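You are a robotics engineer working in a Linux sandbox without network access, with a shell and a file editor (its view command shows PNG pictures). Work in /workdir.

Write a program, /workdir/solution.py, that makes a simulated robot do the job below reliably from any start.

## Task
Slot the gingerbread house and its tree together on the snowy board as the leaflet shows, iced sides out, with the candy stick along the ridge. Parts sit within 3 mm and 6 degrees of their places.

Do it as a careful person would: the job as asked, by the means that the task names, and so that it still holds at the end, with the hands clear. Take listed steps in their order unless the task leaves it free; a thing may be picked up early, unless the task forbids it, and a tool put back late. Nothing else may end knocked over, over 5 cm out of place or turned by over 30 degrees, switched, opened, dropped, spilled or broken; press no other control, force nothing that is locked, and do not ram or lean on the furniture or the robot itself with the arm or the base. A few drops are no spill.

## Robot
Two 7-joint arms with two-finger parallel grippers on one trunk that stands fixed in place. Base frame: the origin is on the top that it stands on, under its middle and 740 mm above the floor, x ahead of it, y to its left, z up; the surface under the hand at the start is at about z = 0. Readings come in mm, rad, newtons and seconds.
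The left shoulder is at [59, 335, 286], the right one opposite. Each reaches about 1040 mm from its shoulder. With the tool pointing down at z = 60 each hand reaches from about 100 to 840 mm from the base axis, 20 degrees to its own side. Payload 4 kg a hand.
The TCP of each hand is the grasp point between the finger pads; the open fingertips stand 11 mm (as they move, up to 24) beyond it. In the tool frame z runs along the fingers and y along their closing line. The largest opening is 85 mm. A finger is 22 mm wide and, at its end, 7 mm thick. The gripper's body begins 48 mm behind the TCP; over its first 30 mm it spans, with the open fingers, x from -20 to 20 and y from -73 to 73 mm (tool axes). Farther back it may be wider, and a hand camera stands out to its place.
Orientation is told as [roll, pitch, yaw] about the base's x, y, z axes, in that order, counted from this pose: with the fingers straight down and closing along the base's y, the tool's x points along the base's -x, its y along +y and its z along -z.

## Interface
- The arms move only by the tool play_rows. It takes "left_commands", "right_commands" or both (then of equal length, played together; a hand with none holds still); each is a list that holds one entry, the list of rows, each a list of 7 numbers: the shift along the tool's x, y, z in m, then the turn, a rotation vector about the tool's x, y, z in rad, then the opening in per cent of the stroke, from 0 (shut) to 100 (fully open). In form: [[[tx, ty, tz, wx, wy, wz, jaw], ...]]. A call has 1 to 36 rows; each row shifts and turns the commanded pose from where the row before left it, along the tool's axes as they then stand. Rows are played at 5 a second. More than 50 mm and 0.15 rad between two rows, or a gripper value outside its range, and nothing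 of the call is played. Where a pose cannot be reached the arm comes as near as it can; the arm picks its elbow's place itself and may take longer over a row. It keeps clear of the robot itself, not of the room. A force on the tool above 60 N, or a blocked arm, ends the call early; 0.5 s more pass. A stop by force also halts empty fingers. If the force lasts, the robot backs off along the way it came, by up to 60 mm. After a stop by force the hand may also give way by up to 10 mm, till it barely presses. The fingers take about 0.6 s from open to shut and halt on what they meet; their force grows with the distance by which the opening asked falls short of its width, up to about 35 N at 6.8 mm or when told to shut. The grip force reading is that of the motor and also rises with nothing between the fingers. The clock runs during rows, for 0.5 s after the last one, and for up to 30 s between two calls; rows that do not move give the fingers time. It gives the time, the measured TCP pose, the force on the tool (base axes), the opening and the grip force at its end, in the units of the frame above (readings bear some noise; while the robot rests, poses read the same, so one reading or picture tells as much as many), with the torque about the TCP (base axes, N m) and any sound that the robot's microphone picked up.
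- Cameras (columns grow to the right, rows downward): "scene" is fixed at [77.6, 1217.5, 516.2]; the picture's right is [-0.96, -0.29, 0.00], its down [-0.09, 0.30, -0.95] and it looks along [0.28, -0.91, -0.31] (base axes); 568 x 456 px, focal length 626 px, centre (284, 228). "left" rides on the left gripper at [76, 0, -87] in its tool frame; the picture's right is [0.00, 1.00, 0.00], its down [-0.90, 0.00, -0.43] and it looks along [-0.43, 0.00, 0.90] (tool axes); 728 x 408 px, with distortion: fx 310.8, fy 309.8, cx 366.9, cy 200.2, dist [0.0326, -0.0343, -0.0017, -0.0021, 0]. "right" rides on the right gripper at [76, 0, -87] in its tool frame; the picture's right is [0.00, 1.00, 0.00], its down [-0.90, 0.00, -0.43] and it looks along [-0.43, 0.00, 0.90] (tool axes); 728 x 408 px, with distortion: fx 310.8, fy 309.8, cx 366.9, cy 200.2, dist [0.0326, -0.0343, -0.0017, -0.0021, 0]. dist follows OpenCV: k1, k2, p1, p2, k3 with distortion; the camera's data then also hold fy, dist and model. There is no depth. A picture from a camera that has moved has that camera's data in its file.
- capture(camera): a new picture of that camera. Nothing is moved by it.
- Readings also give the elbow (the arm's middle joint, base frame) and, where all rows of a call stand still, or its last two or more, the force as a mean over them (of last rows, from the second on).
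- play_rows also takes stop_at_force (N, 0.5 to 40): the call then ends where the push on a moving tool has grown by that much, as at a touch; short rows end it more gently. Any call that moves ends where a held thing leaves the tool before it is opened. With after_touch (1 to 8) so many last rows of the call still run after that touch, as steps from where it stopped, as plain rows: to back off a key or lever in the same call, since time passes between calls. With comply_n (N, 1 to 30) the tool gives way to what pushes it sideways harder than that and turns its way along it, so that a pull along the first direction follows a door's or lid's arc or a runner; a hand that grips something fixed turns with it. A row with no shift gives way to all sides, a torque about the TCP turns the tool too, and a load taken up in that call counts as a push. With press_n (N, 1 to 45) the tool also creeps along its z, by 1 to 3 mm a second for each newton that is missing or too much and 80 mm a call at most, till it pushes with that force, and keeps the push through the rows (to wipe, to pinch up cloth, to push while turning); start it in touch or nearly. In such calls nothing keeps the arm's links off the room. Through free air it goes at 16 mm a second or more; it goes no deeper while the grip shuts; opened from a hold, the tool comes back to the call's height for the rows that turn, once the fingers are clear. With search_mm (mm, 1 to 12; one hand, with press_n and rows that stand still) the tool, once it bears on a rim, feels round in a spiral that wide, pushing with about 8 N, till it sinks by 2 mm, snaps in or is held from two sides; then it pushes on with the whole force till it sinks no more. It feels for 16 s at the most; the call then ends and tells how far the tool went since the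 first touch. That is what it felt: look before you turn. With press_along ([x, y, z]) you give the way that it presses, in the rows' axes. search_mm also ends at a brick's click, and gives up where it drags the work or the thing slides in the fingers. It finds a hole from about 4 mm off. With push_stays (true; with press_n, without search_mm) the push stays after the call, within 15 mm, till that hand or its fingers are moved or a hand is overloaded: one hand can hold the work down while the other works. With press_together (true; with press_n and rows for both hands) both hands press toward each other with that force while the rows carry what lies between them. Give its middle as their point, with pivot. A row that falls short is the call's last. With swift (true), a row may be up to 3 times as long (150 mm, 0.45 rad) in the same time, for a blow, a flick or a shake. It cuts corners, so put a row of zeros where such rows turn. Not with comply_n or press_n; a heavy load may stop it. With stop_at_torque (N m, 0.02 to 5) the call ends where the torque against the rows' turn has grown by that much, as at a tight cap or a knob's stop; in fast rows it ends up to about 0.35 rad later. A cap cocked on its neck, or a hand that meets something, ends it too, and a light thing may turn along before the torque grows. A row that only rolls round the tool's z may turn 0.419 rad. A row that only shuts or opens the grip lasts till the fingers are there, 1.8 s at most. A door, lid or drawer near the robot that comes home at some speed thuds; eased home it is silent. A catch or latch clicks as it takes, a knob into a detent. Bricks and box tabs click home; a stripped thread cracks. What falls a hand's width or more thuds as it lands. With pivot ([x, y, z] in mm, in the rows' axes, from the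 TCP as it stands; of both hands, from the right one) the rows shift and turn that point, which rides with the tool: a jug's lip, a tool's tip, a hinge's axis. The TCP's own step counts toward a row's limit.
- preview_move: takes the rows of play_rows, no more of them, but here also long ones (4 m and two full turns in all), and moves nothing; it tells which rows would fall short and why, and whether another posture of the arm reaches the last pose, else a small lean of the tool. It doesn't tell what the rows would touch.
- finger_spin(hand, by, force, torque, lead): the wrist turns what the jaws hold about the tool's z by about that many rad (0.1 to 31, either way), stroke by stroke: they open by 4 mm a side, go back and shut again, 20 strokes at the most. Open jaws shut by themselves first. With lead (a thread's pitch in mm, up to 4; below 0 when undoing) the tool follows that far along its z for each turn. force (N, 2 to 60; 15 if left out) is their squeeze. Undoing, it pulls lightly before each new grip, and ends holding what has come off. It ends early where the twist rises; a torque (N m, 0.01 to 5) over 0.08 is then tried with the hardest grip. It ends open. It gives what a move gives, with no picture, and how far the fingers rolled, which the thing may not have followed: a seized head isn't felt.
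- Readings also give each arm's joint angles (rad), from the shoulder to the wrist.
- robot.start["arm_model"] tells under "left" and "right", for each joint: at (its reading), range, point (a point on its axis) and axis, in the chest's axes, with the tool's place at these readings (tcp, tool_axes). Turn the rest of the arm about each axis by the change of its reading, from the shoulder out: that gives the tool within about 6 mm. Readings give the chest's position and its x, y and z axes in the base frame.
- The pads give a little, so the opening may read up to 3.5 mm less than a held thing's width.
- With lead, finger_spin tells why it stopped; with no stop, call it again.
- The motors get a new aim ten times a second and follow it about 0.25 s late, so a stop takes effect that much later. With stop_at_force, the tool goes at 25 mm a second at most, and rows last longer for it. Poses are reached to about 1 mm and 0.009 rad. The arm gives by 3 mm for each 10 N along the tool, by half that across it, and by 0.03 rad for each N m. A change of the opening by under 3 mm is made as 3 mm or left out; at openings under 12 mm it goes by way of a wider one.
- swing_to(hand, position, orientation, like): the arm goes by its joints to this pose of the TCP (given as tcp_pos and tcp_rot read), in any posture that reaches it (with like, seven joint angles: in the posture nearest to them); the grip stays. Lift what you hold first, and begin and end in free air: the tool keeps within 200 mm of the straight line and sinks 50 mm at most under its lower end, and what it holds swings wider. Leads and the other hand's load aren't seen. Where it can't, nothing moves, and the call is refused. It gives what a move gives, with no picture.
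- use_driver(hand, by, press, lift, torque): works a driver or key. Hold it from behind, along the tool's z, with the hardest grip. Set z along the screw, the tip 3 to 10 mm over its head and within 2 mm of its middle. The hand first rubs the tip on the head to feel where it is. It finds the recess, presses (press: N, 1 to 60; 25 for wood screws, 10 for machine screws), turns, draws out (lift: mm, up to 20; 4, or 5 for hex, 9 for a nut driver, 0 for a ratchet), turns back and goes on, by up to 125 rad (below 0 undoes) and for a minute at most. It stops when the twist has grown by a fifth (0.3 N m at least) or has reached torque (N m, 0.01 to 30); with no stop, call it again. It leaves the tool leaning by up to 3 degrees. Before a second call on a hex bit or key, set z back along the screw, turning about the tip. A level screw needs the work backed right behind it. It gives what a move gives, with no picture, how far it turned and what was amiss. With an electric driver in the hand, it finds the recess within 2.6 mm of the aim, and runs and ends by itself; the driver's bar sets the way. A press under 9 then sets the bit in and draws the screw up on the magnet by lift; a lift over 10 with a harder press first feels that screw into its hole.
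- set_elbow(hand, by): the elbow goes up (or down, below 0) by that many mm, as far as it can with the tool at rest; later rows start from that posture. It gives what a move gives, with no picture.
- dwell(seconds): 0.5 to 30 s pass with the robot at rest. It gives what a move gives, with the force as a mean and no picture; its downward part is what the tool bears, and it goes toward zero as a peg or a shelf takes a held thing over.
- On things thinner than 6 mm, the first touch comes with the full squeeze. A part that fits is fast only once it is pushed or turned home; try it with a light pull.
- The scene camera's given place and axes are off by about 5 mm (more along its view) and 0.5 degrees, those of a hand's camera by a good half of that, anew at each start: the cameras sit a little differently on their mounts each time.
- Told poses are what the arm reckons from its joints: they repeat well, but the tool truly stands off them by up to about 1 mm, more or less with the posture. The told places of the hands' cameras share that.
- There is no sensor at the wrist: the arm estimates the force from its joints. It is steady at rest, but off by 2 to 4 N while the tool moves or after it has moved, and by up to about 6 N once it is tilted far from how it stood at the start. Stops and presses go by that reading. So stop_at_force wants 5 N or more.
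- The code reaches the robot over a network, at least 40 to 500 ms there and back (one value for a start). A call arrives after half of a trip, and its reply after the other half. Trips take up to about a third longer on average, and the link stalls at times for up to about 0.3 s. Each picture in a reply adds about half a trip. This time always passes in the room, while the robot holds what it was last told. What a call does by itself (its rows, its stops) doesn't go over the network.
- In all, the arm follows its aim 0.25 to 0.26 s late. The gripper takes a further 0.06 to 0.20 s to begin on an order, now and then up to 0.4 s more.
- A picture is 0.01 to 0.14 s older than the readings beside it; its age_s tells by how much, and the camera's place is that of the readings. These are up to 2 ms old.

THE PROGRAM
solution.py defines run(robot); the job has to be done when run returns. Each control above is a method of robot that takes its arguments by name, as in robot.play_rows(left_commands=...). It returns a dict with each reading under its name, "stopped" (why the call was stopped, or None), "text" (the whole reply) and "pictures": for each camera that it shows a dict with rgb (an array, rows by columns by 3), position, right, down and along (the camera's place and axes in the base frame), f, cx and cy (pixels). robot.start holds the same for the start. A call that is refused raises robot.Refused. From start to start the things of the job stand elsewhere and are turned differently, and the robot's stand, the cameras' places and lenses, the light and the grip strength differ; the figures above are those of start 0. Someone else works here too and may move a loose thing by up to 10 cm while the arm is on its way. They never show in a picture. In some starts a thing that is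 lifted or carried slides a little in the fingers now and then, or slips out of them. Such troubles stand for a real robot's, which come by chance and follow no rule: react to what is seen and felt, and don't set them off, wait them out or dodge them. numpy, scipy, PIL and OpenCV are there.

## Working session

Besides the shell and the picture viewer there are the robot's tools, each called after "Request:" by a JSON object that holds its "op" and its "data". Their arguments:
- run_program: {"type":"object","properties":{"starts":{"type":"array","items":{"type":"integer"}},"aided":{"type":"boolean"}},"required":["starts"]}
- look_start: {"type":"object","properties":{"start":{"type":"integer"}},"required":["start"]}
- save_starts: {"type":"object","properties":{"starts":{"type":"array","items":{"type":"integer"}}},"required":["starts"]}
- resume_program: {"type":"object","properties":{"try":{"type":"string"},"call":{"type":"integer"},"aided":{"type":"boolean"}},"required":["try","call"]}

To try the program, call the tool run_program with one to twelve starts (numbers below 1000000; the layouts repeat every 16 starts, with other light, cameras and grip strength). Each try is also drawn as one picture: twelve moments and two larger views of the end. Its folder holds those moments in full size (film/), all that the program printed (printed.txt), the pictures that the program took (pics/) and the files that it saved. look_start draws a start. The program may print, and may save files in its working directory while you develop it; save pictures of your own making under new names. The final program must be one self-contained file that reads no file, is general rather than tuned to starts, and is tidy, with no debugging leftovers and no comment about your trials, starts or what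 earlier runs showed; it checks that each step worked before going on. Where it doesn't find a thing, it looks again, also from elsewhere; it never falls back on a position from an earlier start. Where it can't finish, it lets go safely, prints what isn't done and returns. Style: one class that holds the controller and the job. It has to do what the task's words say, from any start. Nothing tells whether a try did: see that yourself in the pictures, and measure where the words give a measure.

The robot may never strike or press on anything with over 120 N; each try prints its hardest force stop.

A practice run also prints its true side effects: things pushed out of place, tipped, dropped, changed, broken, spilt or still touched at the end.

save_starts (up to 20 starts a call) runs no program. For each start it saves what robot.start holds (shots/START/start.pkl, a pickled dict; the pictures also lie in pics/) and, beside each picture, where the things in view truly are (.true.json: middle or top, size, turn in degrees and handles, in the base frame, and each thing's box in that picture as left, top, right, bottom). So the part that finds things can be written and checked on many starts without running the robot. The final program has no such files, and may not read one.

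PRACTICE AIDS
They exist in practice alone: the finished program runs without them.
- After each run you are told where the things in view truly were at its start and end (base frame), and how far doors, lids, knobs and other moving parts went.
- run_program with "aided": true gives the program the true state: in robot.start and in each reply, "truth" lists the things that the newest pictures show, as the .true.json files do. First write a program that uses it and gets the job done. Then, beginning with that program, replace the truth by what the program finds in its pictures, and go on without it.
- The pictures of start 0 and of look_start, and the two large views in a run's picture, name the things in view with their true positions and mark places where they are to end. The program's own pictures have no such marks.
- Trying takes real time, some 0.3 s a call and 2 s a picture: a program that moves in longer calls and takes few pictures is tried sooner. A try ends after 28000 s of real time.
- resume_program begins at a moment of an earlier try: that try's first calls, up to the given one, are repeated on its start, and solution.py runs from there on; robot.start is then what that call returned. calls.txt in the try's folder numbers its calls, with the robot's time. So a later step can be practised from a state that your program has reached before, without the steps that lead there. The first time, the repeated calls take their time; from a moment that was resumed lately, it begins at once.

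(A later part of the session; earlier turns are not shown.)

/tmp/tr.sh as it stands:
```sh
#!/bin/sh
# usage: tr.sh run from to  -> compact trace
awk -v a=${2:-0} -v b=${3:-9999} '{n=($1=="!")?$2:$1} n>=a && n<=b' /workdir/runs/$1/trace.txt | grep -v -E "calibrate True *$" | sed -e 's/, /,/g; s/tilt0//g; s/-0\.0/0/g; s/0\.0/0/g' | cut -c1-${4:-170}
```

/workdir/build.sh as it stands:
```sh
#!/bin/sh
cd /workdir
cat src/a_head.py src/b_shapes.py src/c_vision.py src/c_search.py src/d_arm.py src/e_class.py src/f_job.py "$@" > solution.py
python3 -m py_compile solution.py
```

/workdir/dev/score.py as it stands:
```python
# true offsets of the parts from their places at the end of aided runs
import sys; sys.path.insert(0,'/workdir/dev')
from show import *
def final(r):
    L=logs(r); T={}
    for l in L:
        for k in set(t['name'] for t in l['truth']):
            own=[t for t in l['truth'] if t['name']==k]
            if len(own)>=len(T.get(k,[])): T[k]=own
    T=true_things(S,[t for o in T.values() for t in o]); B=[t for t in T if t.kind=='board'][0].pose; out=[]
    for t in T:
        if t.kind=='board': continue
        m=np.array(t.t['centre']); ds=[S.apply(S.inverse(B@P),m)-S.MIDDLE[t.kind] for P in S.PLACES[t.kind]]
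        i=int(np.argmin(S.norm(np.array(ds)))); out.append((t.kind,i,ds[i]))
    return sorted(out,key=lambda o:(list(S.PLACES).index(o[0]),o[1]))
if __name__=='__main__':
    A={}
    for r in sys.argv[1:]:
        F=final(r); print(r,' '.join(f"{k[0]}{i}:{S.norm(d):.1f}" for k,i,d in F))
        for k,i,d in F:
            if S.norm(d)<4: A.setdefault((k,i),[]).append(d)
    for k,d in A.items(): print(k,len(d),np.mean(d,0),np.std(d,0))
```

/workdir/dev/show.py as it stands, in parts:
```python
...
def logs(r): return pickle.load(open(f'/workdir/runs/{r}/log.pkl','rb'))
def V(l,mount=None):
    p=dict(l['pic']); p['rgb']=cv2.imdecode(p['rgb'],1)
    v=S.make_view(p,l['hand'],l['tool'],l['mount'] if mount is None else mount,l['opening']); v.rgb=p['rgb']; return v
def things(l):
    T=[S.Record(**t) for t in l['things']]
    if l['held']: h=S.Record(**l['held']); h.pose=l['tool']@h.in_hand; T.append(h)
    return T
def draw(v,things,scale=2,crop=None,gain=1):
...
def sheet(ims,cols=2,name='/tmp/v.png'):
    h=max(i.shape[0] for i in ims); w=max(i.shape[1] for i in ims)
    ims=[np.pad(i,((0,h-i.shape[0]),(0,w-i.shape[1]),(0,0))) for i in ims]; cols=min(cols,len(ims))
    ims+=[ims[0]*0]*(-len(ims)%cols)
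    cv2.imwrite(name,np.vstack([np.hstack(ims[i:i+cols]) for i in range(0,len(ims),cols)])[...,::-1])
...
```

Request:
{"op": "run_program", "data": {"starts": [1,30,31], "aided": true}}

```text
start 1: the program ran to its end; ended at 474 s after 300 calls; force stops 0; side effects: none; picture: runs/019_start1/film.png
truly, at the start (base frame, mm): snowy cake board middle [455.0, -9.0, 11.0], turned 27.0 degrees; gingerbread side wall middle [665.0, -127.0, 38.0], turned 136.0 degrees; gingerbread gable middle [558.0, -239.0, 62.0], turned 136.0 degrees; gingerbread roof middle [733.0, -247.0, 18.0], turned 136.0 degrees; short biscuit tree middle [613.0, -181.0, 40.0], turned 136.0 degrees; gingerbread side wall middle [336.0, 209.0, 38.0], turned 135.0 degrees; gingerbread gable middle [226.0, 99.0, 62.0], turned 135.0 degrees; gingerbread roof middle [214.0, 274.0, 18.0], turned 135.0 degrees; tall biscuit tree middle [283.0, 156.0, 51.0], turned 135.0 degrees; candy stick middle [127.0, 191.0, 25.0], turned -136.0 degrees; gingerbread leaflet middle [221.0, -191.0, 133.0], turned 138.0 degrees; first gingerbread board middle [653.0, -226.0, 10.0], turned 136.0 degrees; second gingerbread board middle [237.0, 194.0, 12.0], turned 135.0 degrees
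truly, at the end (base frame, mm): snowy cake board middle [455.0, -9.0, 11.0], turned 27.0 degrees; gingerbread side wall middle [464.0, -4.0, 44.0], turned 117.0 degrees; gingerbread gable middle [441.0, -60.0, 68.0], turned 27.0 degrees; gingerbread roof middle [462.0, -6.0, 99.0], turned -153.0 degrees; short biscuit tree middle [551.0, -6.0, 46.0], turned 117.0 degrees; gingerbread side wall middle [384.0, -45.0, 44.0], turned -63.0 degrees; gingerbread gable middle [406.0, 11.0, 68.0], turned -153.0 degrees; gingerbread roof middle [385.0, -44.0, 99.0], turned -153.0 degrees; tall biscuit tree middle [551.0, -6.0, 57.0], turned -154.0 degrees; candy stick middle [424.0, -26.0, 127.0], turned -153.0 degrees
The house and its tree are built.

start 30: the program ran to its end; ended at 478 s after 288 calls; force stops 0; side effects: none; picture: runs/019_start30/film.png
truly, at the start (base frame, mm): snowy cake board middle [423.0, -31.0, 11.0], turned 130.0 degrees; gingerbread side wall middle [666.0, -135.0, 38.0], turned 135.0 degrees; gingerbread gable middle [556.0, -245.0, 62.0], turned 135.0 degrees; gingerbread roof middle [731.0, -257.0, 18.0], turned 135.0 degrees; short biscuit tree middle [613.0, -188.0, 40.0], turned 135.0 degrees; gingerbread side wall middle [336.0, 209.0, 38.0], turned 135.0 degrees; gingerbread gable middle [226.0, 99.0, 62.0], turned 135.0 degrees; gingerbread roof middle [214.0, 274.0, 18.0], turned 135.0 degrees; tall biscuit tree middle [283.0, 156.0, 51.0], turned 135.0 degrees; candy stick middle [127.0, 191.0, 25.0], turned -136.0 degrees; gingerbread leaflet middle [257.0, -180.0, 133.0], turned 134.0 degrees; first gingerbread board middle [652.0, -234.0, 10.0], turned 135.0 degrees; second gingerbread board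 middle [237.0, 194.0, 12.0], turned 135.0 degrees
truly, at the end (base frame, mm): snowy cake board middle [424.0, -31.0, 11.0], turned 130.0 degrees; gingerbread side wall middle [417.0, -22.0, 44.0], turned -140.0 degrees; gingerbread gable middle [477.0, -30.0, 68.0], turned 131.0 degrees; gingerbread roof middle [474.0, -89.0, 99.0], turned 131.0 degrees; short biscuit tree middle [397.0, 62.0, 46.0], turned -140.0 degrees; gingerbread side wall middle [476.0, -91.0, 44.0], turned 40.0 degrees; gingerbread gable middle [416.0, -83.0, 68.0], turned -49.0 degrees; gingerbread roof middle [418.0, -24.0, 99.0], turned 131.0 degrees; tall biscuit tree middle [397.0, 63.0, 57.0], turned 130.0 degrees; candy stick middle [444.0, -59.0, 127.0], turned 131.0 degrees
The house and its tree are built.

start 31: the program ran to its end; ended at 392 s after 244 calls; force stops 0; side effects: none; picture: runs/019_start31/film.png
truly, at the start (base frame, mm): snowy cake board middle [448.0, -28.0, 11.0], turned 137.0 degrees; gingerbread side wall middle [663.0, -135.0, 38.0], turned 136.0 degrees; gingerbread gable middle [556.0, -247.0, 62.0], turned 136.0 degrees; gingerbread roof middle [731.0, -255.0, 18.0], turned 136.0 degrees; short biscuit tree middle [611.0, -190.0, 40.0], turned 136.0 degrees; gingerbread side wall middle [345.0, 206.0, 38.0], turned 132.0 degrees; gingerbread gable middle [230.0, 102.0, 62.0], turned 132.0 degrees; gingerbread roof middle [196.0, 279.0, 18.0], turned -12.0 degrees; tall biscuit tree middle [290.0, 156.0, 51.0], turned 132.0 degrees; candy stick middle [136.0, 199.0, 25.0], turned -138.0 degrees; gingerbread leaflet middle [277.0, -204.0, 133.0], turned 136.0 degrees; second gingerbread board middle [246.0, 197.0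, 12.0], turned 132.0 degrees; first gingerbread board middle [651.0, -234.0, 10.0], turned 136.0 degrees
truly, at the end (base frame, mm): snowy cake board middle [448.0, -28.0, 11.0], turned 137.0 degrees; gingerbread side wall middle [440.0, -22.0, 44.0], turned -133.0 degrees; gingerbread gable middle [501.0, -23.0, 68.0], turned 137.0 degrees; gingerbread roof middle [505.0, -82.0, 99.0], turned 136.0 degrees; short biscuit tree middle [412.0, 61.0, 46.0], turned -133.0 degrees; gingerbread side wall middle [506.0, -83.0, 44.0], turned 46.0 degrees; gingerbread gable middle [446.0, -81.0, 68.0], turned -43.0 degrees; gingerbread roof middle [442.0, -23.0, 99.0], turned -43.0 degrees; tall biscuit tree middle [413.0, 61.0, 57.0], turned 136.0 degrees; candy stick middle [474.0, -52.0, 127.0], turned 137.0 degrees
The house and its tree are built.
```

```bash
cd /workdir; python3 dev/score.py 019_start1 019_start30 019_start31 | head -3; /tmp/tr.sh 019_start1 0 9999 130 | grep -E "False|!|next_plan" | head -40; /tmp/tr.sh 019_start30 0 9999 130 | grep -E "False|!" | head -30; ./build.sh dev/logged.py dev/drop.py
```

```text
019_start1 w0:0.5 w1:0.4 g0:1.1 g1:0.5 r0:1.1 r1:1.4 c0:1.1 s0:1.4 t0:1.4
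019_start30 w0:1.5 w1:1.4 g0:2.1 g1:0.6 r0:2.0 r1:1.6 c0:2.8 s0:1.1 t0:1.4
019_start31 w0:1.1 w1:0.7 g0:0.5 g1:0.4 r0:1.1 r1:1.6 c0:0.4 s0:1.1 t0:2.1
8 6.9 next_plan  wall right place 0 cost 3 grip [0,0,52.0,0,0,179.1]
46 74.7 next_plan  wall right place 1 cost 7 grip [0,0,52.0,0,0,179.1]
69 111.6 next_plan  gable right place 1 cost 4 grip [0,0,94.0,0,0,0]
92 147.9 next_plan  gable right place 0 cost 5 grip [0,0,94.0,0,0,179.1]
117 190.4 next_plan  roof right place 1 cost 14 grip [0,0,34.5,15.5,-9.0,59.7]
142 231.6 next_plan  roof right place 0 cost 20 grip [2.3,3.9,34.7,-24.1,13.9,59.7]
168 272.8 next_plan  candy right place 0 cost 6 grip [0,0,18.5,0,0,179.1]
200 319.5 next_plan  short tree right place 0 cost 3 grip [0,0,56.0,0,0,179.1]
232 366.6 check False short tree s0.79 err[-0.8,-0.8,0.2] tilt5 place None off[-1.8,-0.1,2.1,-0.2,-4.5,-0.4]
241 379.2 next_plan  short tree right place 0 cost 3 grip [0,0,56.0,0,0,179.1]
267 418.3 next_plan  tall tree right place 0 cost 5 grip [0,0,90.5,0,0,179.1]
290 455.6 next_plan  None
   ! 87 146.1 stopped in row 23 (right hand): the force on the tool changed by as much as was asked; the commanded pose now lies o
   ! 110 186.0 stopped in row 22 (right hand): the force on the tool changed by as much as was asked; the commanded pose now lies 
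146 245.4 close_in False roof s0.48 err[-45.2,41.4,-0.2] 
146 245.4 take False right roof f[0.8,0.5,1.4]
   ! 187 313.6 stopped in row 3 (right hand): the held thing left the tool; the commanded pose is now the measured one []
   ! 248 410.9 stopped in row 17 (right hand): the force on the tool changed by as much as was asked; the commanded pose now lies 
```

Request:
{"op": "run_program", "data": {"starts": [32,33,34,35], "aided": true}}

```text
start 32: the program ran to its end; ended at 554 s after 363 calls; force stops 0; side effects: none; picture: runs/020_start32/film.png
truly, at the start (base frame, mm): snowy cake board middle [460.0, 23.0, 11.0], turned 39.0 degrees; gingerbread side wall middle [677.0, -136.0, 38.0], turned 132.0 degrees; gingerbread gable middle [561.0, -239.0, 62.0], turned 132.0 degrees; gingerbread roof middle [735.0, -261.0, 18.0], turned 132.0 degrees; short biscuit tree middle [621.0, -186.0, 40.0], turned 132.0 degrees; gingerbread side wall middle [336.0, 209.0, 38.0], turned 135.0 degrees; gingerbread gable middle [226.0, 99.0, 62.0], turned 135.0 degrees; gingerbread roof middle [214.0, 274.0, 18.0], turned 135.0 degrees; tall biscuit tree middle [283.0, 156.0, 51.0], turned 135.0 degrees; candy stick middle [127.0, 191.0, 25.0], turned -136.0 degrees; gingerbread leaflet middle [277.0, -211.0, 133.0], turned 140.0 degrees; second gingerbread board middle [237.0, 194.0, 12.0], turned 135.0 degrees; first gingerbread board middle [657.0, -234.0, 10.0], turned 132.0 degrees
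truly, at the end (base frame, mm): snowy cake board middle [460.0, 23.0, 11.0], turned 39.0 degrees; gingerbread side wall middle [398.0, -28.0, 44.0], turned -51.0 degrees; gingerbread gable middle [457.0, -31.0, 68.0], turned 39.0 degrees; gingerbread roof middle [466.0, 28.0, 99.0], turned -141.0 degrees; short biscuit tree middle [554.0, 48.0, 46.0], turned -51.0 degrees; gingerbread side wall middle [468.0, 29.0, 44.0], turned 129.0 degrees; gingerbread gable middle [408.0, 32.0, 68.0], turned -141.0 degrees; gingerbread roof middle [399.0, -27.0, 99.0], turned -141.0 degrees; tall biscuit tree middle [554.0, 48.0, 57.0], turned -141.0 degrees; candy stick middle [432.0, 1.0, 127.0], turned 39.0 degrees; gingerbread leaflet middle [277.0, -211.0, 133.0], turned 140.0 degrees
The house and its tree are built.

start 33: the program ran to its end; ended at 480 s after 339 calls; force stops 0; side effects: none; picture: runs/020_start33/film.png
truly, at the start (base frame, mm): snowy cake board middle [455.0, -9.0, 11.0], turned 27.0 degrees; gingerbread side wall middle [665.0, -127.0, 38.0], turned 136.0 degrees; gingerbread gable middle [558.0, -239.0, 62.0], turned 136.0 degrees; gingerbread roof middle [733.0, -247.0, 18.0], turned 136.0 degrees; short biscuit tree middle [613.0, -181.0, 40.0], turned 136.0 degrees; gingerbread side wall middle [336.0, 209.0, 38.0], turned 135.0 degrees; gingerbread gable middle [226.0, 99.0, 62.0], turned 135.0 degrees; gingerbread roof middle [214.0, 274.0, 18.0], turned 135.0 degrees; tall biscuit tree middle [283.0, 156.0, 51.0], turned 135.0 degrees; candy stick middle [127.0, 191.0, 25.0], turned -136.0 degrees; gingerbread leaflet middle [221.0, -191.0, 133.0], turned 138.0 degrees; second gingerbread board middle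 [237.0, 194.0, 12.0], turned 135.0 degrees; first gingerbread board middle [653.0, -226.0, 10.0], turned 136.0 degrees
truly, at the end (base frame, mm): snowy cake board middle [455.0, -9.0, 11.0], turned 27.0 degrees; gingerbread side wall middle [464.0, -5.0, 44.0], turned 117.0 degrees; gingerbread gable middle [405.0, 10.0, 68.0], turned -153.0 degrees; gingerbread roof middle [462.0, -6.0, 99.0], turned -153.0 degrees; short biscuit tree middle [551.0, -5.0, 46.0], turned 117.0 degrees; gingerbread side wall middle [383.0, -46.0, 44.0], turned -63.0 degrees; gingerbread gable middle [441.0, -61.0, 68.0], turned 27.0 degrees; gingerbread roof middle [385.0, -44.0, 99.0], turned -153.0 degrees; tall biscuit tree middle [551.0, -5.0, 57.0], turned -153.0 degrees; candy stick middle [423.0, -25.0, 127.0], turned 27.0 degrees
The house and its tree are built.

start 34: the program ran to its end; ended at 574 s after 363 calls; force stops 0; side effects: none; picture: runs/020_start34/film.png
truly, at the start (base frame, mm): snowy cake board middle [504.0, -24.0, 11.0], turned 138.0 degrees; gingerbread side wall middle [703.0, -161.0, 38.0], turned 132.0 degrees; gingerbread gable middle [588.0, -266.0, 62.0], turned 132.0 degrees; gingerbread roof middle [762.0, -286.0, 18.0], turned 132.0 degrees; short biscuit tree middle [648.0, -212.0, 40.0], turned 132.0 degrees; gingerbread side wall middle [371.0, 173.0, 38.0], turned 135.0 degrees; gingerbread gable middle [262.0, 64.0, 62.0], turned 135.0 degrees; gingerbread roof middle [250.0, 238.0, 18.0], turned 135.0 degrees; tall biscuit tree middle [318.0, 120.0, 51.0], turned 135.0 degrees; candy stick middle [163.0, 156.0, 25.0], turned -136.0 degrees; gingerbread leaflet middle [273.0, -195.0, 133.0], turned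 135.0 degrees; first gingerbread board middle [684.0, -260.0, 10.0], turned 132.0 degrees; second gingerbread board middle [272.0, 159.0, 12.0], turned 135.0 degrees
truly, at the end (base frame, mm): snowy cake board middle [504.0, -24.0, 11.0], turned 138.0 degrees; gingerbread side wall middle [497.0, -17.0, 44.0], turned -132.0 degrees; gingerbread gable middle [556.0, -18.0, 68.0], turned 138.0 degrees; gingerbread roof middle [561.0, -77.0, 99.0], turned 138.0 degrees; short biscuit tree middle [467.0, 65.0, 46.0], turned -132.0 degrees; gingerbread side wall middle [563.0, -78.0, 44.0], turned 48.0 degrees; gingerbread gable middle [502.0, -77.0, 68.0], turned -42.0 degrees; gingerbread roof middle [498.0, -18.0, 99.0], turned 138.0 degrees; tall biscuit tree middle [467.0, 65.0, 57.0], turned 138.0 degrees; candy stick middle [530.0, -46.0, 127.0], turned -42.0 degrees
The house and its tree are built.

start 35: the program ran to its end; ended at 619 s after 399 calls; force stops 0; side effects: none; picture: runs/020_start35/film.png
truly, at the start (base frame, mm): snowy cake board middle [486.0, 28.0, 11.0], turned -62.0 degrees; gingerbread side wall middle [371.0, -173.0, 38.0], turned 45.0 degrees; gingerbread gable middle [262.0, -64.0, 62.0], turned 45.0 degrees; gingerbread roof middle [151.0, -153.0, 18.0], turned -131.0 degrees; short biscuit tree middle [318.0, -120.0, 40.0], turned 45.0 degrees; gingerbread side wall middle [704.0, 159.0, 38.0], turned 45.0 degrees; gingerbread gable middle [594.0, 269.0, 62.0], turned 45.0 degrees; gingerbread roof middle [778.0, 308.0, 18.0], turned 73.0 degrees; tall biscuit tree middle [651.0, 212.0, 51.0], turned 45.0 degrees; candy stick middle [686.0, 368.0, 25.0], turned 135.0 degrees; gingerbread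 leaflet middle [275.0, 235.0, 133.0], turned 37.0 degrees; first gingerbread board middle [272.0, -159.0, 10.0], turned 45.0 degrees
truly, at the end (base frame, mm): snowy cake board middle [486.0, 28.0, 11.0], turned -62.0 degrees; gingerbread side wall middle [490.0, 20.0, 44.0], turned 28.0 degrees; gingerbread gable middle [434.0, 40.0, 68.0], turned -62.0 degrees; gingerbread roof middle [450.0, 97.0, 99.0], turned -62.0 degrees; short biscuit tree middle [337.0, -77.0, 12.0], turned 40.0 degrees; gingerbread side wall middle [448.0, 99.0, 44.0], turned -152.0 degrees; gingerbread gable middle [505.0, 78.0, 68.0], turned 118.0 degrees; gingerbread roof middle [489.0, 21.0, 99.0], turned 118.0 degrees; tall biscuit tree middle [651.0, 212.0, 51.0], turned 45.0 degrees; candy stick middle [470.0, 59.0, 127.0], turned -28.0 degrees; gingerbread leaflet middle [275.0, 235.0, 133.0], turned 37.0 degrees
Not in place: short tree, tall tree
```

```bash
cd /workdir; python3 dev/score.py 020_start3{2,3,4,5} | head -4; for s in 32 33 34 35; do echo == $s; grep -E "False|!|DROP|drops|relay|take_stock" runs/020_start$s/trace.txt | sed -e 's/, /,/g; s/-0\.0/0/g; s/0\.0/0/g' | sed -e 's/the force on the tool changed.*/force/' | awk '{ if ($3=="take_stock") {n=split($0,a,";"); o=$1" "$2" stock "$4; for(i=1;i<=n;i++) if (a[i] ~ /F( |$)/ || a[i] ~ /missing/ && a[i] !~ /missing \[\]/) o=o" |"a[i]; print o} else print}' | cut -c1-170; done
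```

```text
020_start32 w0:0.4 w1:0.7 g0:1.3 g1:0.5 r0:1.0 r1:1.8 c0:0.8 s0:0.8 t0:0.8
020_start33 w0:0.5 w1:1.0 g0:1.1 g1:1.0 r0:1.1 r1:1.4 c0:0.8 s0:0.6 t0:0.6
020_start34 w0:0.5 w1:0.7 g0:0.9 g1:1.3 r0:1.5 r1:1.6 c0:1.4 s0:1.7 t0:1.7
020_start35 w0:1.1 w1:0.6 g0:0.4 g1:0.4 r0:1.2 r1:1.2 c0:0.5 s0:158.9 t0:322.5
== 32
drops [np.str_('short tree'),np.str_('wall')]
8 6.6 stock True
DROPPED wall 2 of 5 [388.6,136.9,94.1]
37 55.8 bring False board s0.99 err[0.3,0,0] tilt0
46 67.0 stock False | candy s0.55 err[-0.9,1.9,0] tilt90 missing ['wall']
46 67.0 stock False | candy s0.55 err[-0.9,1.8,0] tilt90 missing ['wall']
57 91.0 stock True | wall s0.88 err[-0.8,-0.7,0.5] tilt4F missing []
   ! 194 297.7 stopped in row 22 (right hand): force
196 298.8 slot_in False off[-0.3,0.4,4.1,-7.7,-1.3,-0.3] f[1.8,2.1,0.8]
DROPPED short tree 2 of 6 [598.9,-108.7,125.0]
259 387.3 bring False board s0.96 err[0.4,-0.1,0] tilt0
268 399.2 stock True | short tree s0.94 err[-0.4,0.2,-0.6] tilt90F missing []
315 482.5 relay  ('left',13)
362 548.4 stock True
== 33
drops [np.str_('short tree'),np.str_('wall')]
10 12.7 stock True
DROPPED wall 2 of 5 [583.1,-77.7,94.4]
39 58.8 bring False board s0.99 err[-1.8,0.9,0] tilt0
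48 69.4 stock False | candy s0.69 err[8.3,1.0,0] tilt90 missing ['wall']
48 69.4 stock False | candy s0.69 err[8.8,1.2,0] tilt90 missing ['wall']
59 92.2 stock False | candy s0.69 err[2.3,2.0,0] tilt90 missing ['wall']
63 96.6 stock True | wall s0.85 err[1.7,0.3,-0.3] tilt3F missing []
   ! 185 271.2 stopped in row 22 (right hand): force
251 357.9 stock True
DROPPED short tree 1 of 4 [596.4,-136.1,116.5]
271 385.4 bring False board s0.98 err[-1.7,1.0,0] tilt0
280 395.9 stock True | short tree s0.90 err[0.2,1.2,-0.6] tilt0F missing []
   ! 299 423.0 stopped in row 17 (right hand): force
338 474.9 stock True
== 34
drops [np.str_('short tree'),np.str_('wall')]
8 7.7 stock True
DROPPED wall 3 of 11 [665.4,-138.9,90.3]
37 57.7 bring False board s0.98 err[-0.1,-0.4,0] tilt0
46 70 stock True | wall s0.95 err[-0.5,0.6,0.1] tilt84F missing []
97 166.3 relay  ('left',14)
   ! 128 210.8 stopped in row 17 (left hand): force
   ! 203 328.9 stopped in row 22 (right hand): force
267 419.8 stock True
   ! 278 439.1 None ['heard: thud']
DROPPED short tree 3 of 12 [602.6,-142.7,196.8]
283 445.3 bring False board s0.98 err[-0.1,-0.4,0] tilt0
292 457.0 stock False | tall tree s0.89 err[0.4,-0.6,0] tilt0 missing ['short tree']
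292 457.0 stock False | tall tree s0.89 err[0.4,-0.6,0] tilt0 missing ['short tree']
303 481.7 stock True | short tree s0.79 err[-1.5,-1.6,2.1] tilt4F missing []
362 568.6 stock True
== 35
drops [np.str_('short tree'),np.str_('wall')]
10 12.3 stock True
DROPPED wall 2 of 5 [419.2,-96.3,94.7]
39 61.9 bring False board s1.00 err[-0.1,-0.2,0] tilt0
48 74.1 stock False | wall s0.82 err[-0.3,-1.1,0] tilt0 missing ['wall']
48 74.1 stock False | wall s0.82 err[-0.3,-1.1,0] tilt0 missing ['wall']
59 97.5 stock True | wall s0.93 err[-1.7,0,0.3] tilt3F missing []
   ! 141 229.0 stopped in row 21 (left hand): force
   ! 164 265.3 stopped in row 22 (left hand): force
DROPPED short tree 1 of 4 [360.4,-107.4,117.4]
260 407.8 bring False board s0.93 err[-0.2,0,0] tilt0
269 419.5 stock True | short tree s0.95 err[0.1,0.4,0.5] tilt90F missing []
284 444.4 relay  None
293 456.8 stock True | short tree s0.98 err[-0.7,0.7,0.2] tilt90F missing []
308 483.1 relay  None
317 495.6 stock True | short tree s0.98 err[-0.8,0.8,0.5] tilt90F missing []
   ! 327 511.7 stopped in row 12 (left hand): force
329 514.2 take False left short tree f[-0.3,1.0,-2.4]
338 525.6 stock True | short tree s0.98 err[0.1,0.4,0.1] tilt90F missing []
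   ! 348 545.2 stopped in row 12 (left hand): force
350 548.0 take False left short tree f[2.1,2.0,-1.1]
359 559.6 stock True | short tree s0.94 err[-0.5,0.4,0.3] tilt90F missing []
   ! 369 575.6 stopped in row 12 (left hand): force
371 578.4 take False left short tree f[1.2,2.3,-0.8]
380 589.9 stock True | short tree s0.97 err[0,0.4,0.1] tilt90F missing []
389 603.0 stock True | short tree s0.97 err[0.8,-1.1,1.3] tilt90F missing []
397 611.3 stock True | short tree s0.97 err[1.1,-0.8,1.4] tilt90F missing []
```

```bash
cd /workdir && /tmp/tr.sh 020_start35 269 331 150 | grep -v take_stock; echo; /tmp/tr.sh 020_start32 268 320 150 | grep -v take_stock; python3 - <<'EOF'
import sys; sys.path.insert(0,'dev')
from show import *
for l in logs('020_start35'):
    if 268<l['call']<330: print(l['call'],l['tag'],l['hand'],l['opening'],end=' | ')
EOF
```

```text
269 419.5 next_plan  short tree left place None cost 7 grip [0,16.7,7.0,-89.5,0,-89.5]
278 431.7 close_in True short tree s0.97 err[-0.3,0,0.2] tilt90
280 437.0 squeeze True 60.9 6.2N
280 437.0 take True left short tree f[-5.0,-1.1,11.1]
284 444.4 look_at_load  short tree s00 err[93.7,229.0,120.3] tilt90 moved[0,0,0,0,0,0] o59.2
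284 444.4 relay  None
293 456.8 next_plan  short tree left place None cost 6 grip [0,-16.7,7.0,89.5,0,89.5]
302 470.6 close_in True short tree s0.98 err[0.2,0.7,0.4] tilt90
304 475.9 squeeze True 60.9 6.1N
304 475.9 take True left short tree f[-5.3,0,10.3]
308 483.1 look_at_load  short tree s00 err[-94.2,-230,119.6] tilt90 moved[0,0,0,0,0,0] o59.2
308 483.1 relay  None
317 495.6 next_plan  short tree left place None cost 6 grip [0,-16.7,7.0,89.5,0,89.5]
326 507.9 close_in True short tree s0.98 err[0.3,0.8,0.6] tilt90
   ! 327 511.7 stopped in row 12 (left hand): the force on the tool changed by as much as was asked; the commanded pose now lies on the row's line,as 
329 514.2 take False left short tree f[-0.3,1.0,-2.4]

268 399.2 next_plan  short tree right place None cost 4 grip [0,-16.7,7.0,89.5,0,89.5]
281 423.2 calibrate True left [76.1,-2.5,-90.8] board s0.95 err[0.2,0,0] 
291 441.0 close_in True short tree s0.99 err[0.7,0.4,0.1] tilt90
297 451.6 squeeze True 59.5 2.1N
297 451.6 take True right short tree f[-1.0,-0.5,-0.6]
301 456.9 look_at_load  short tree s0.93 err[0.9,-0.4,0.7] tilt45 moved[0.3,-0.1,1.9,0.2,0.3,0] o59.5
310 471.4 close_in True short tree s0.87 err[0,-0.1,-0.2] tilt45
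312 476.8 squeeze True 6.7 3.8N
312 476.8 take True left short tree f[-1.1,-0.8,1.3]
315 482.5 relay  ('left',13)
319 487.5 look_at_load  short tree s0.69 err[-0.1,-0.6,-0.8]  moved[0.1,0,-1.1,-0.1,-0.1,0] o6.7
269 look_round left 85.3 | 272 close_in left 74.5 | 275 close_in left 74.5 | 278 close_in left 74.5 | 284 relay left 59.2 | 287 look_round left 85.3 | 290 look_round left 85.3 | 293 look_round left 85.3 | 296 close_in left 74.5 | 299 close_in left 74.5 | 302 close_in left 74.5 | 308 relay left 59.2 | 311 look_round left 85.3 | 314 look_round left 85.3 | 317 look_round left 85.3 | 320 close_in left 74.1 | 323 close_in left 74.1 | 326 close_in left 74.5 | 
```

```bash
cd /workdir && python3 dev/show.py 020_start35 275 278 326 >/dev/null; python3 -c "
from PIL import Image; im=Image.open('/tmp/v.png'); print(im.size)"
```

```text
(1456, 816)
```

View /tmp/v.png

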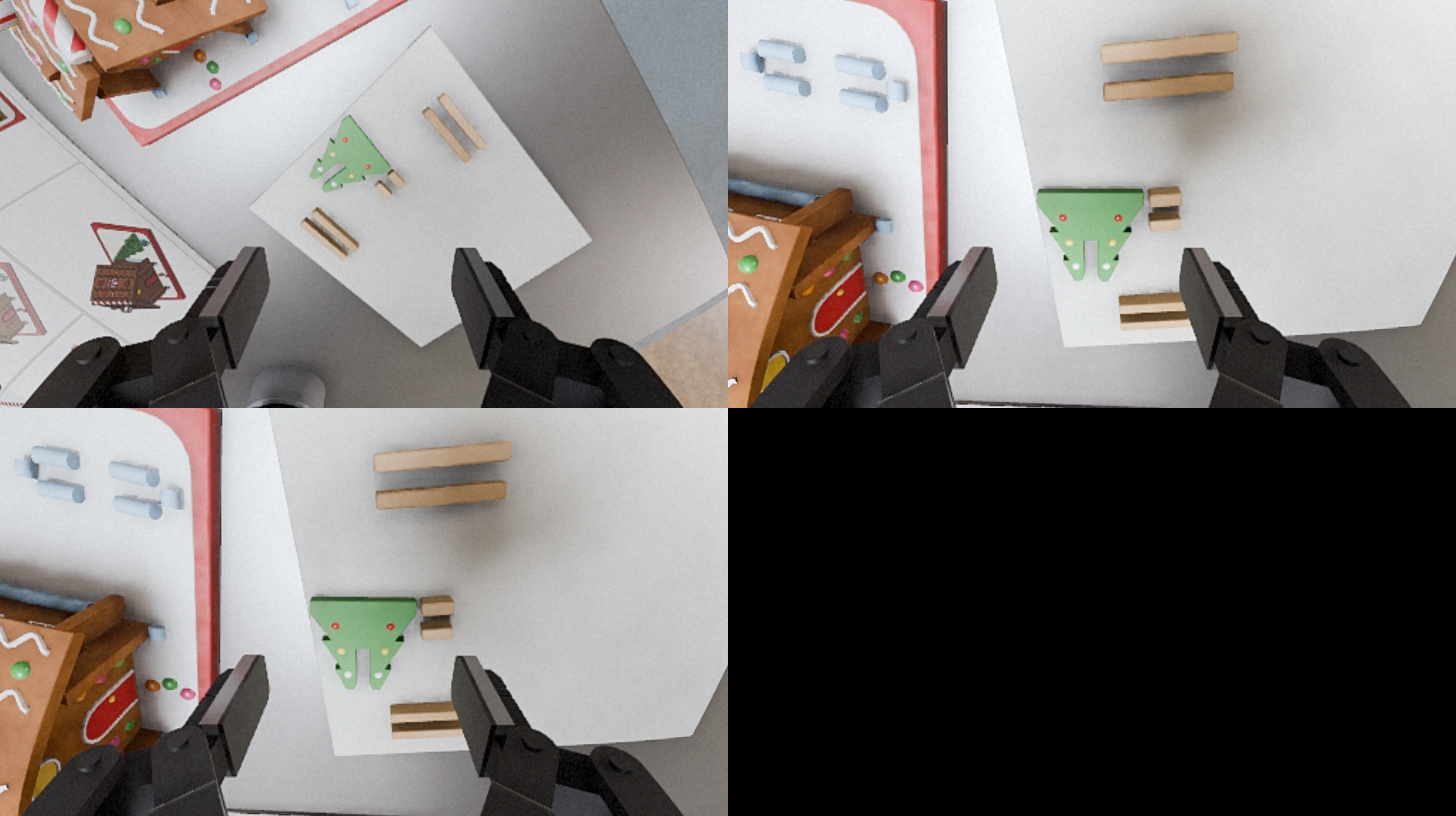

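```bash
cd /workdir && /tmp/tr.sh 019_start30 138 215 190 | grep -v take_stock; python3 dev/score.py 019_start30 | tail -9;  /tmp/tr.sh 019_start30 146 160 600 | grep take_stock
```

```text
140 234.8 check True roof s0.83 err[0.1,0.5,1.4] tilt40 place 1 off[0,0,0,0,0,0]
140 234.8 next_plan  roof right place 0 cost 5 grip [0,0,32.3,0,0,-89.5]
146 245.4 close_in False roof s0.48 err[-45.2,41.4,-0.2] 
146 245.4 take False right roof f[0.8,0.5,1.4]
155 258.9 next_plan  roof right place 0 cost 4 grip [0,0,32.3,0,0,-29.8]
161 268.0 close_in True roof s0.90 err[-0.4,-0.9,0] 
163 272.8 squeeze True 21.2 3.5N
163 272.8 take True right roof f[-1.5,-0.7,4.3]
167 278.5 look_at_load  roof s0.77 err[-0.7,-1.2,-1.2] tilt40 moved[0.5,-0.1,-0.9,-0.3,-1.3,0.1] o21.2
170 281.5 look_at_load  roof s0.80 err[-0.8,-1.3,-2.0] tilt40 moved[0.4,-0.3,-1.2,-0.2,-1.7,0.3] o21.2
170 281.5 bring True board s0.91 err[-0.3,-1.6,0] 
173 288.6 look_at_load  roof s0.82 err[-1.3,-0.9,-0.8] tilt40 moved[0.2,-0.1,-0.6,-0.6,-1.9,-0.4] o21.2
173 288.6 slot_in True off[-0.2,-1.0,-1.1,-1.0,-1.5,-0.5] f[-3.0,2.1,2.1]
178 297.2 check True roof s0.85 err[-1.5,0.1,0] tilt40 place 0 off[0,0,0,0,0,0]
178 297.2 next_plan  candy right place 0 cost 5 grip [0,0,18.5,0,0,0]
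184 307.3 close_in True candy s0.71 err[0.3,-1.5,0] tilt90
186 312.1 squeeze True 9.7 20.8N
186 312.1 take True right candy f[-1.5,-1.2,-0.7]
   ! 187 313.6 stopped in row 3 (right hand): the held thing left the tool; the commanded pose is now the measured one []
196 326.9 next_plan  candy right place 0 cost 20 grip [6.3,0,19.1,0,19.9,179.1]
205 341.7 close_in True candy s0.61 err[3.9,1.3,-0.5] tilt99
208 347.9 squeeze True 10.1 19.4N
208 347.9 take True right candy f[-0.8,-2.7,1.5]
212 353.8 look_at_load  candy s0.64 err[3.7,-0.5,0] tilt90 moved[0,0.2,0.3,0,-0.3,-0.4] o10.1
215 357.5 look_at_load  candy s0.69 err[4.4,-0.4,-0.6] tilt89 moved[0,0.3,0.4,0,-0.6,-0.3] o10.1
215 357.5 bring True board s0.87 err[-2.1,-1.6,0] 
('wall', 0) 1 [-0.42 -1.39  0.  ] [0. 0. 0.]
('wall', 1) 1 [1.27 0.61 0.  ] [0. 0. 0.]
('gable', 0) 1 [ 1.7  -1.24 -0.25] [0. 0. 0.]
('gable', 1) 1 [-0.31  0.45 -0.25] [0. 0. 0.]
('roof', 0) 1 [1.98 0.1  0.42] [0. 0. 0.]
('roof', 1) 1 [-0.05  1.02 -1.28] [0. 0. 0.]
('candy', 0) 1 [ 2.68 -0.7  -0.1 ] [0. 0. 0.]
('short tree', 0) 1 [ 0.9 -0.6  0. ] [0. 0. 0.]
('tall tree', 0) 1 [1.36 0.26 0.  ] [0. 0. 0.]
155 258.9 take_stock True board s0.97 err[-0.7,-1.0,0] ; tall tree s0.84 err[1.0,0.2,0] ; short tree s0.81 err[2.0,-1.1,0] ; candy s0.71 err[0.2,-1.0,0] tilt90; roof s0.88 err[-0.2,-1.2,0]  missing []
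```

```bash
cd /workdir && /tmp/tr.sh 019_start30 215 226 190 | grep -v take_stock; python3 - <<'EOF'
import sys; sys.path.insert(0,'dev')
from show import *
for l in logs('019_start30'):
    if 196<l['call']<226: print(l['call'],l['tag'],l['hand'],l['opening'],end=' | ')
EOF
cat dev/show.py; python3 dev/show.py 019_start30 202:200,50,564,254:2 205:150,50,614,304:1.5 215:150,50,614,304:1.5 223:150,50,614,304:1.5
```

```text
215 357.5 look_at_load  candy s0.69 err[4.4,-0.4,-0.6] tilt89 moved[0,0.3,0.4,0,-0.6,-0.3] o10.1
215 357.5 bring True board s0.87 err[-2.1,-1.6,0] 
218 361.3 look_at_load  candy s0.61 err[4.5,-0.4,-0.1] tilt89 moved[0,0.2,0.1,0,0.1,-0.6] o10.1
218 361.3 slot_in True off[0.1,-0.5,7.7,-0.2,0.7,-0.2] f[-0.8,-0.6,5.5]
199 close_in right 27.5 | 202 close_in right 27.5 | 205 close_in right 27.5 | 212 bring right 10.1 | 215 bring right 10.1 | 218 slot_in right 10.1 | 223 check right 60.1 | # show.py run call[:x0,y0,x1,y1[:scale]] ... [-m]  -> /tmp/v.png ; -m draws the model as it was believed
import sys,pickle,cv2,numpy as np
sys.path.insert(0,'/workdir/dev')
from data import load,true_things,shots
import os
S=load('a_head','b_shapes','c_vision','c_search','d_arm','e_class',*[f[:-3] for f in sorted(os.listdir('/workdir/src')) if f[0]>'e' and f.endswith('.py')])
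np.set_printoptions(precision=2,suppress=True,linewidth=170)
def logs(r): return pickle.load(open(f'/workdir/runs/{r}/log.pkl','rb'))
def V(l,mount=None):
    p=dict(l['pic']); p['rgb']=cv2.imdecode(p['rgb'],1)
    v=S.make_view(p,l['hand'],l['tool'],l['mount'] if mount is None else mount,l['opening']); v.rgb=p['rgb']; return v
def things(l):
    T=[S.Record(**t) for t in l['things']]
    if l['held']: h=S.Record(**l['held']); h.pose=l['tool']@h.in_hand; T.append(h)
    return T
def draw(v,things,scale=2,crop=None,gain=1):
    im=cv2.resize(v.rgb,None,fx=scale,fy=scale,interpolation=cv2.INTER_CUBIC)
    im=(255*(im/255.)**(1/gain)).astype(np.uint8)
    for t in things:
        e=S.visible_edges(v,t,[o for o in things if o is not t])
        if not len(e): continue
        p=(S.project(v,S.apply(t.pose,e[:,:3]))[0]+.5)*scale-.5
        for q,k in zip(p,e[:,9]): cv2.circle(im,tuple((q*16).round().astype(int).tolist()),14,{1:(0,255,255),0:(255,255,0),-1:(0,0,255)}[int(k)],-1,cv2.LINE_AA,4)
    if crop: im=im[crop[1]*scale:crop[3]*scale,crop[0]*scale:crop[2]*scale]
    return im
def sheet(ims,cols=2,name='/tmp/v.png'):
    h=max(i.shape[0] for i in ims); w=max(i.shape[1] for i in ims)
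    ims=[np.pad(i,((0,h-i.shape[0]),(0,w-i.shape[1]),(0,0))) for i in ims]; cols=min(cols,len(ims))
    ims+=[ims[0]*0]*(-len(ims)%cols)
    cv2.imwrite(name,np.vstack([np.hstack(ims[i:i+cols]) for i in range(0,len(ims),cols)])[...,::-1])
if __name__=='__main__':
    ims=[]
    for a in sys.argv[1:]:
        if '_start' in a: L=logs(a); continue
        if a=='-m': continue
        a=a.split(':'); l=[l for l in L if l['call']<=int(a[0])][-1]
        ims.append(draw(V(l),things(l) if '-m' in sys.argv else [],int(a[2]) if len(a)>2 else 1,list(map(int,a[1].split(','))) if len(a)>1 else None,1.3))
    sheet(ims)Traceback (most recent call last):
  File "/workdir/dev/show.py", line 37, in <module>
    ims.append(draw(V(l),things(l) if '-m' in sys.argv else [],int(a[2]) if len(a)>2 else 1,list(map(int,a[1].split(','))) if len(a)>1 else None,1.3))
                                                               ~~~^^^^^^
ValueError: invalid literal for int() with base 10: '1.5'
```

View /tmp/v.png

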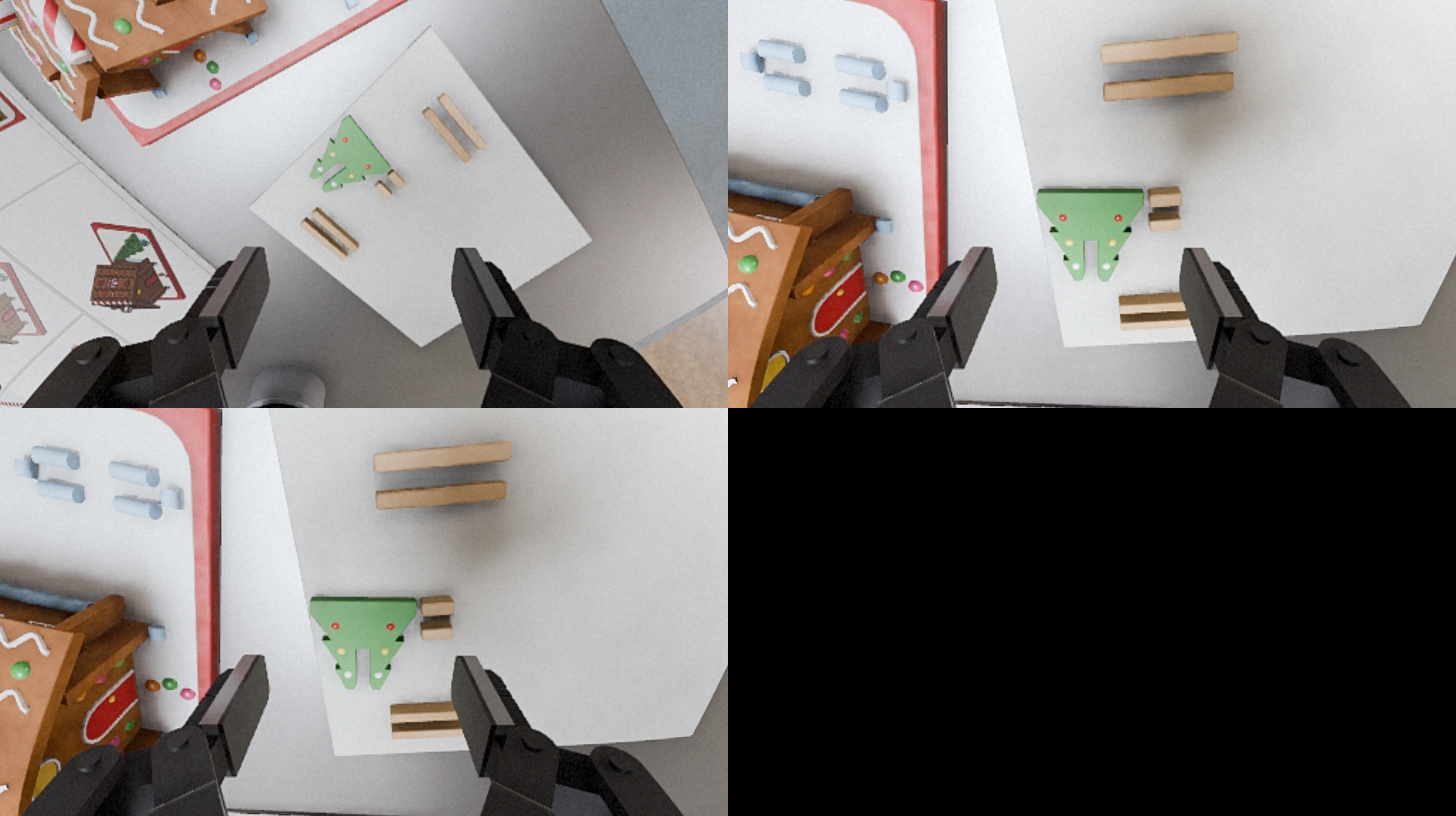

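```bash
cd /workdir && python3 dev/show.py -m 019_start30 199:220,120,520,300:2 202:220,120,520,300:2 205:220,60,520,300:2 223:220,60,520,300:2;  /tmp/tr.sh 019_start30 219 236 190 | grep -v take_stock | head -4
```

```text
232 382.8 check True candy s0.54 err[-4.1,1.9,0.1] tilt90 place 0 off[0,0,0,0,0,0]
232 382.8 next_plan  short tree right place 0 cost 4 grip [0,0,56.0,0,0,179.1]
```

View /tmp/v.png

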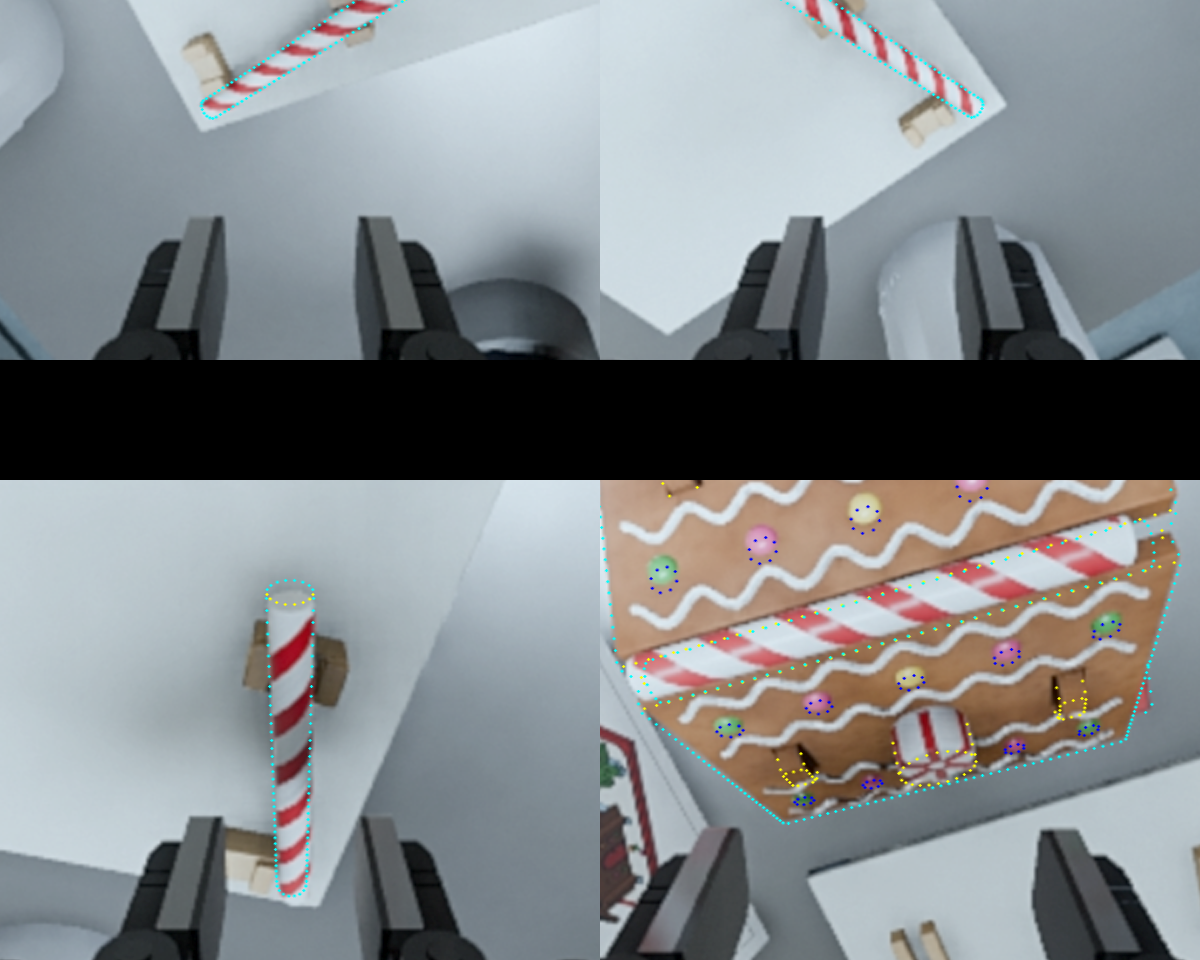

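```bash
cd /workdir && python3 - <<'EOF'
import sys; sys.path.insert(0,'dev')
from show import *
ims=[]
for r in ['019_start30','019_start31','020_start34']:
    L=[l for l in logs(r) if l['held'] and l['held']['kind']=='candy']
    for l in L[-3:]:
        T=things(l); ims.append(draw(V(l),T[-1:],2,(270,40,470,260),1.3))
sheet(ims,3)
EOF
cat /tmp/t13.py | head -40; ls runs | tr '\n' ' '
```

```text
import sys; sys.path.insert(0,'/workdir/dev')
from show import *
import glob,os
np.random.seed(0)
for r in sorted(glob.glob('runs/01[24]*')):
    r=os.path.basename(r); L=logs(r); out=[]
    for l in L:
        T=[t for t in true_things(S,l['truth']) if t.kind=='candy']
        if not T or l['held']: continue
        P=T[0].pose
        if S.norm(l['tool'][:2,3]-P[:2,3])>45 or l['tool'][2,3]>250 or T[0].t['tilt']!=90: continue
        v=V(l); c=S.Record(kind='candy',pose=P@S.shift(np.random.uniform(-4,4)*(1 if P[2,3]<100 else .3)))
        O=[t for t in things(l) if t.kind!='candy']
        p=S.read_stripes([v],c,O); out.append(f"{l['call']}{'G' if P[2,3]>100 else 'r'}:{S.difference(P,c.pose)[0]:.1f}/{p:.2f}")
    print(r,' '.join(out[:12]))
002_start5 003_start5 004_start5 005_start5 006_start1 006_start3 006_start5 006_start6 007_start5 008_start3 008_start7 008_start9 009_start0 009_start2 009_start8 010_start2 010_start7 010_start8 011_start2 011_start3 011_start8 011_start9 012_start16 012_start17 012_start18 012_start19 012_start20 012_start21 012_start22 012_start23 013_start16 013_start17 014_start24 014_start28 014_start29 015_start24 015_start25 015_start26 015_start27 015_start29 015_start30 019_start1 019_start30 019_start31 020_start32 020_start33 020_start34 020_start35 
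```

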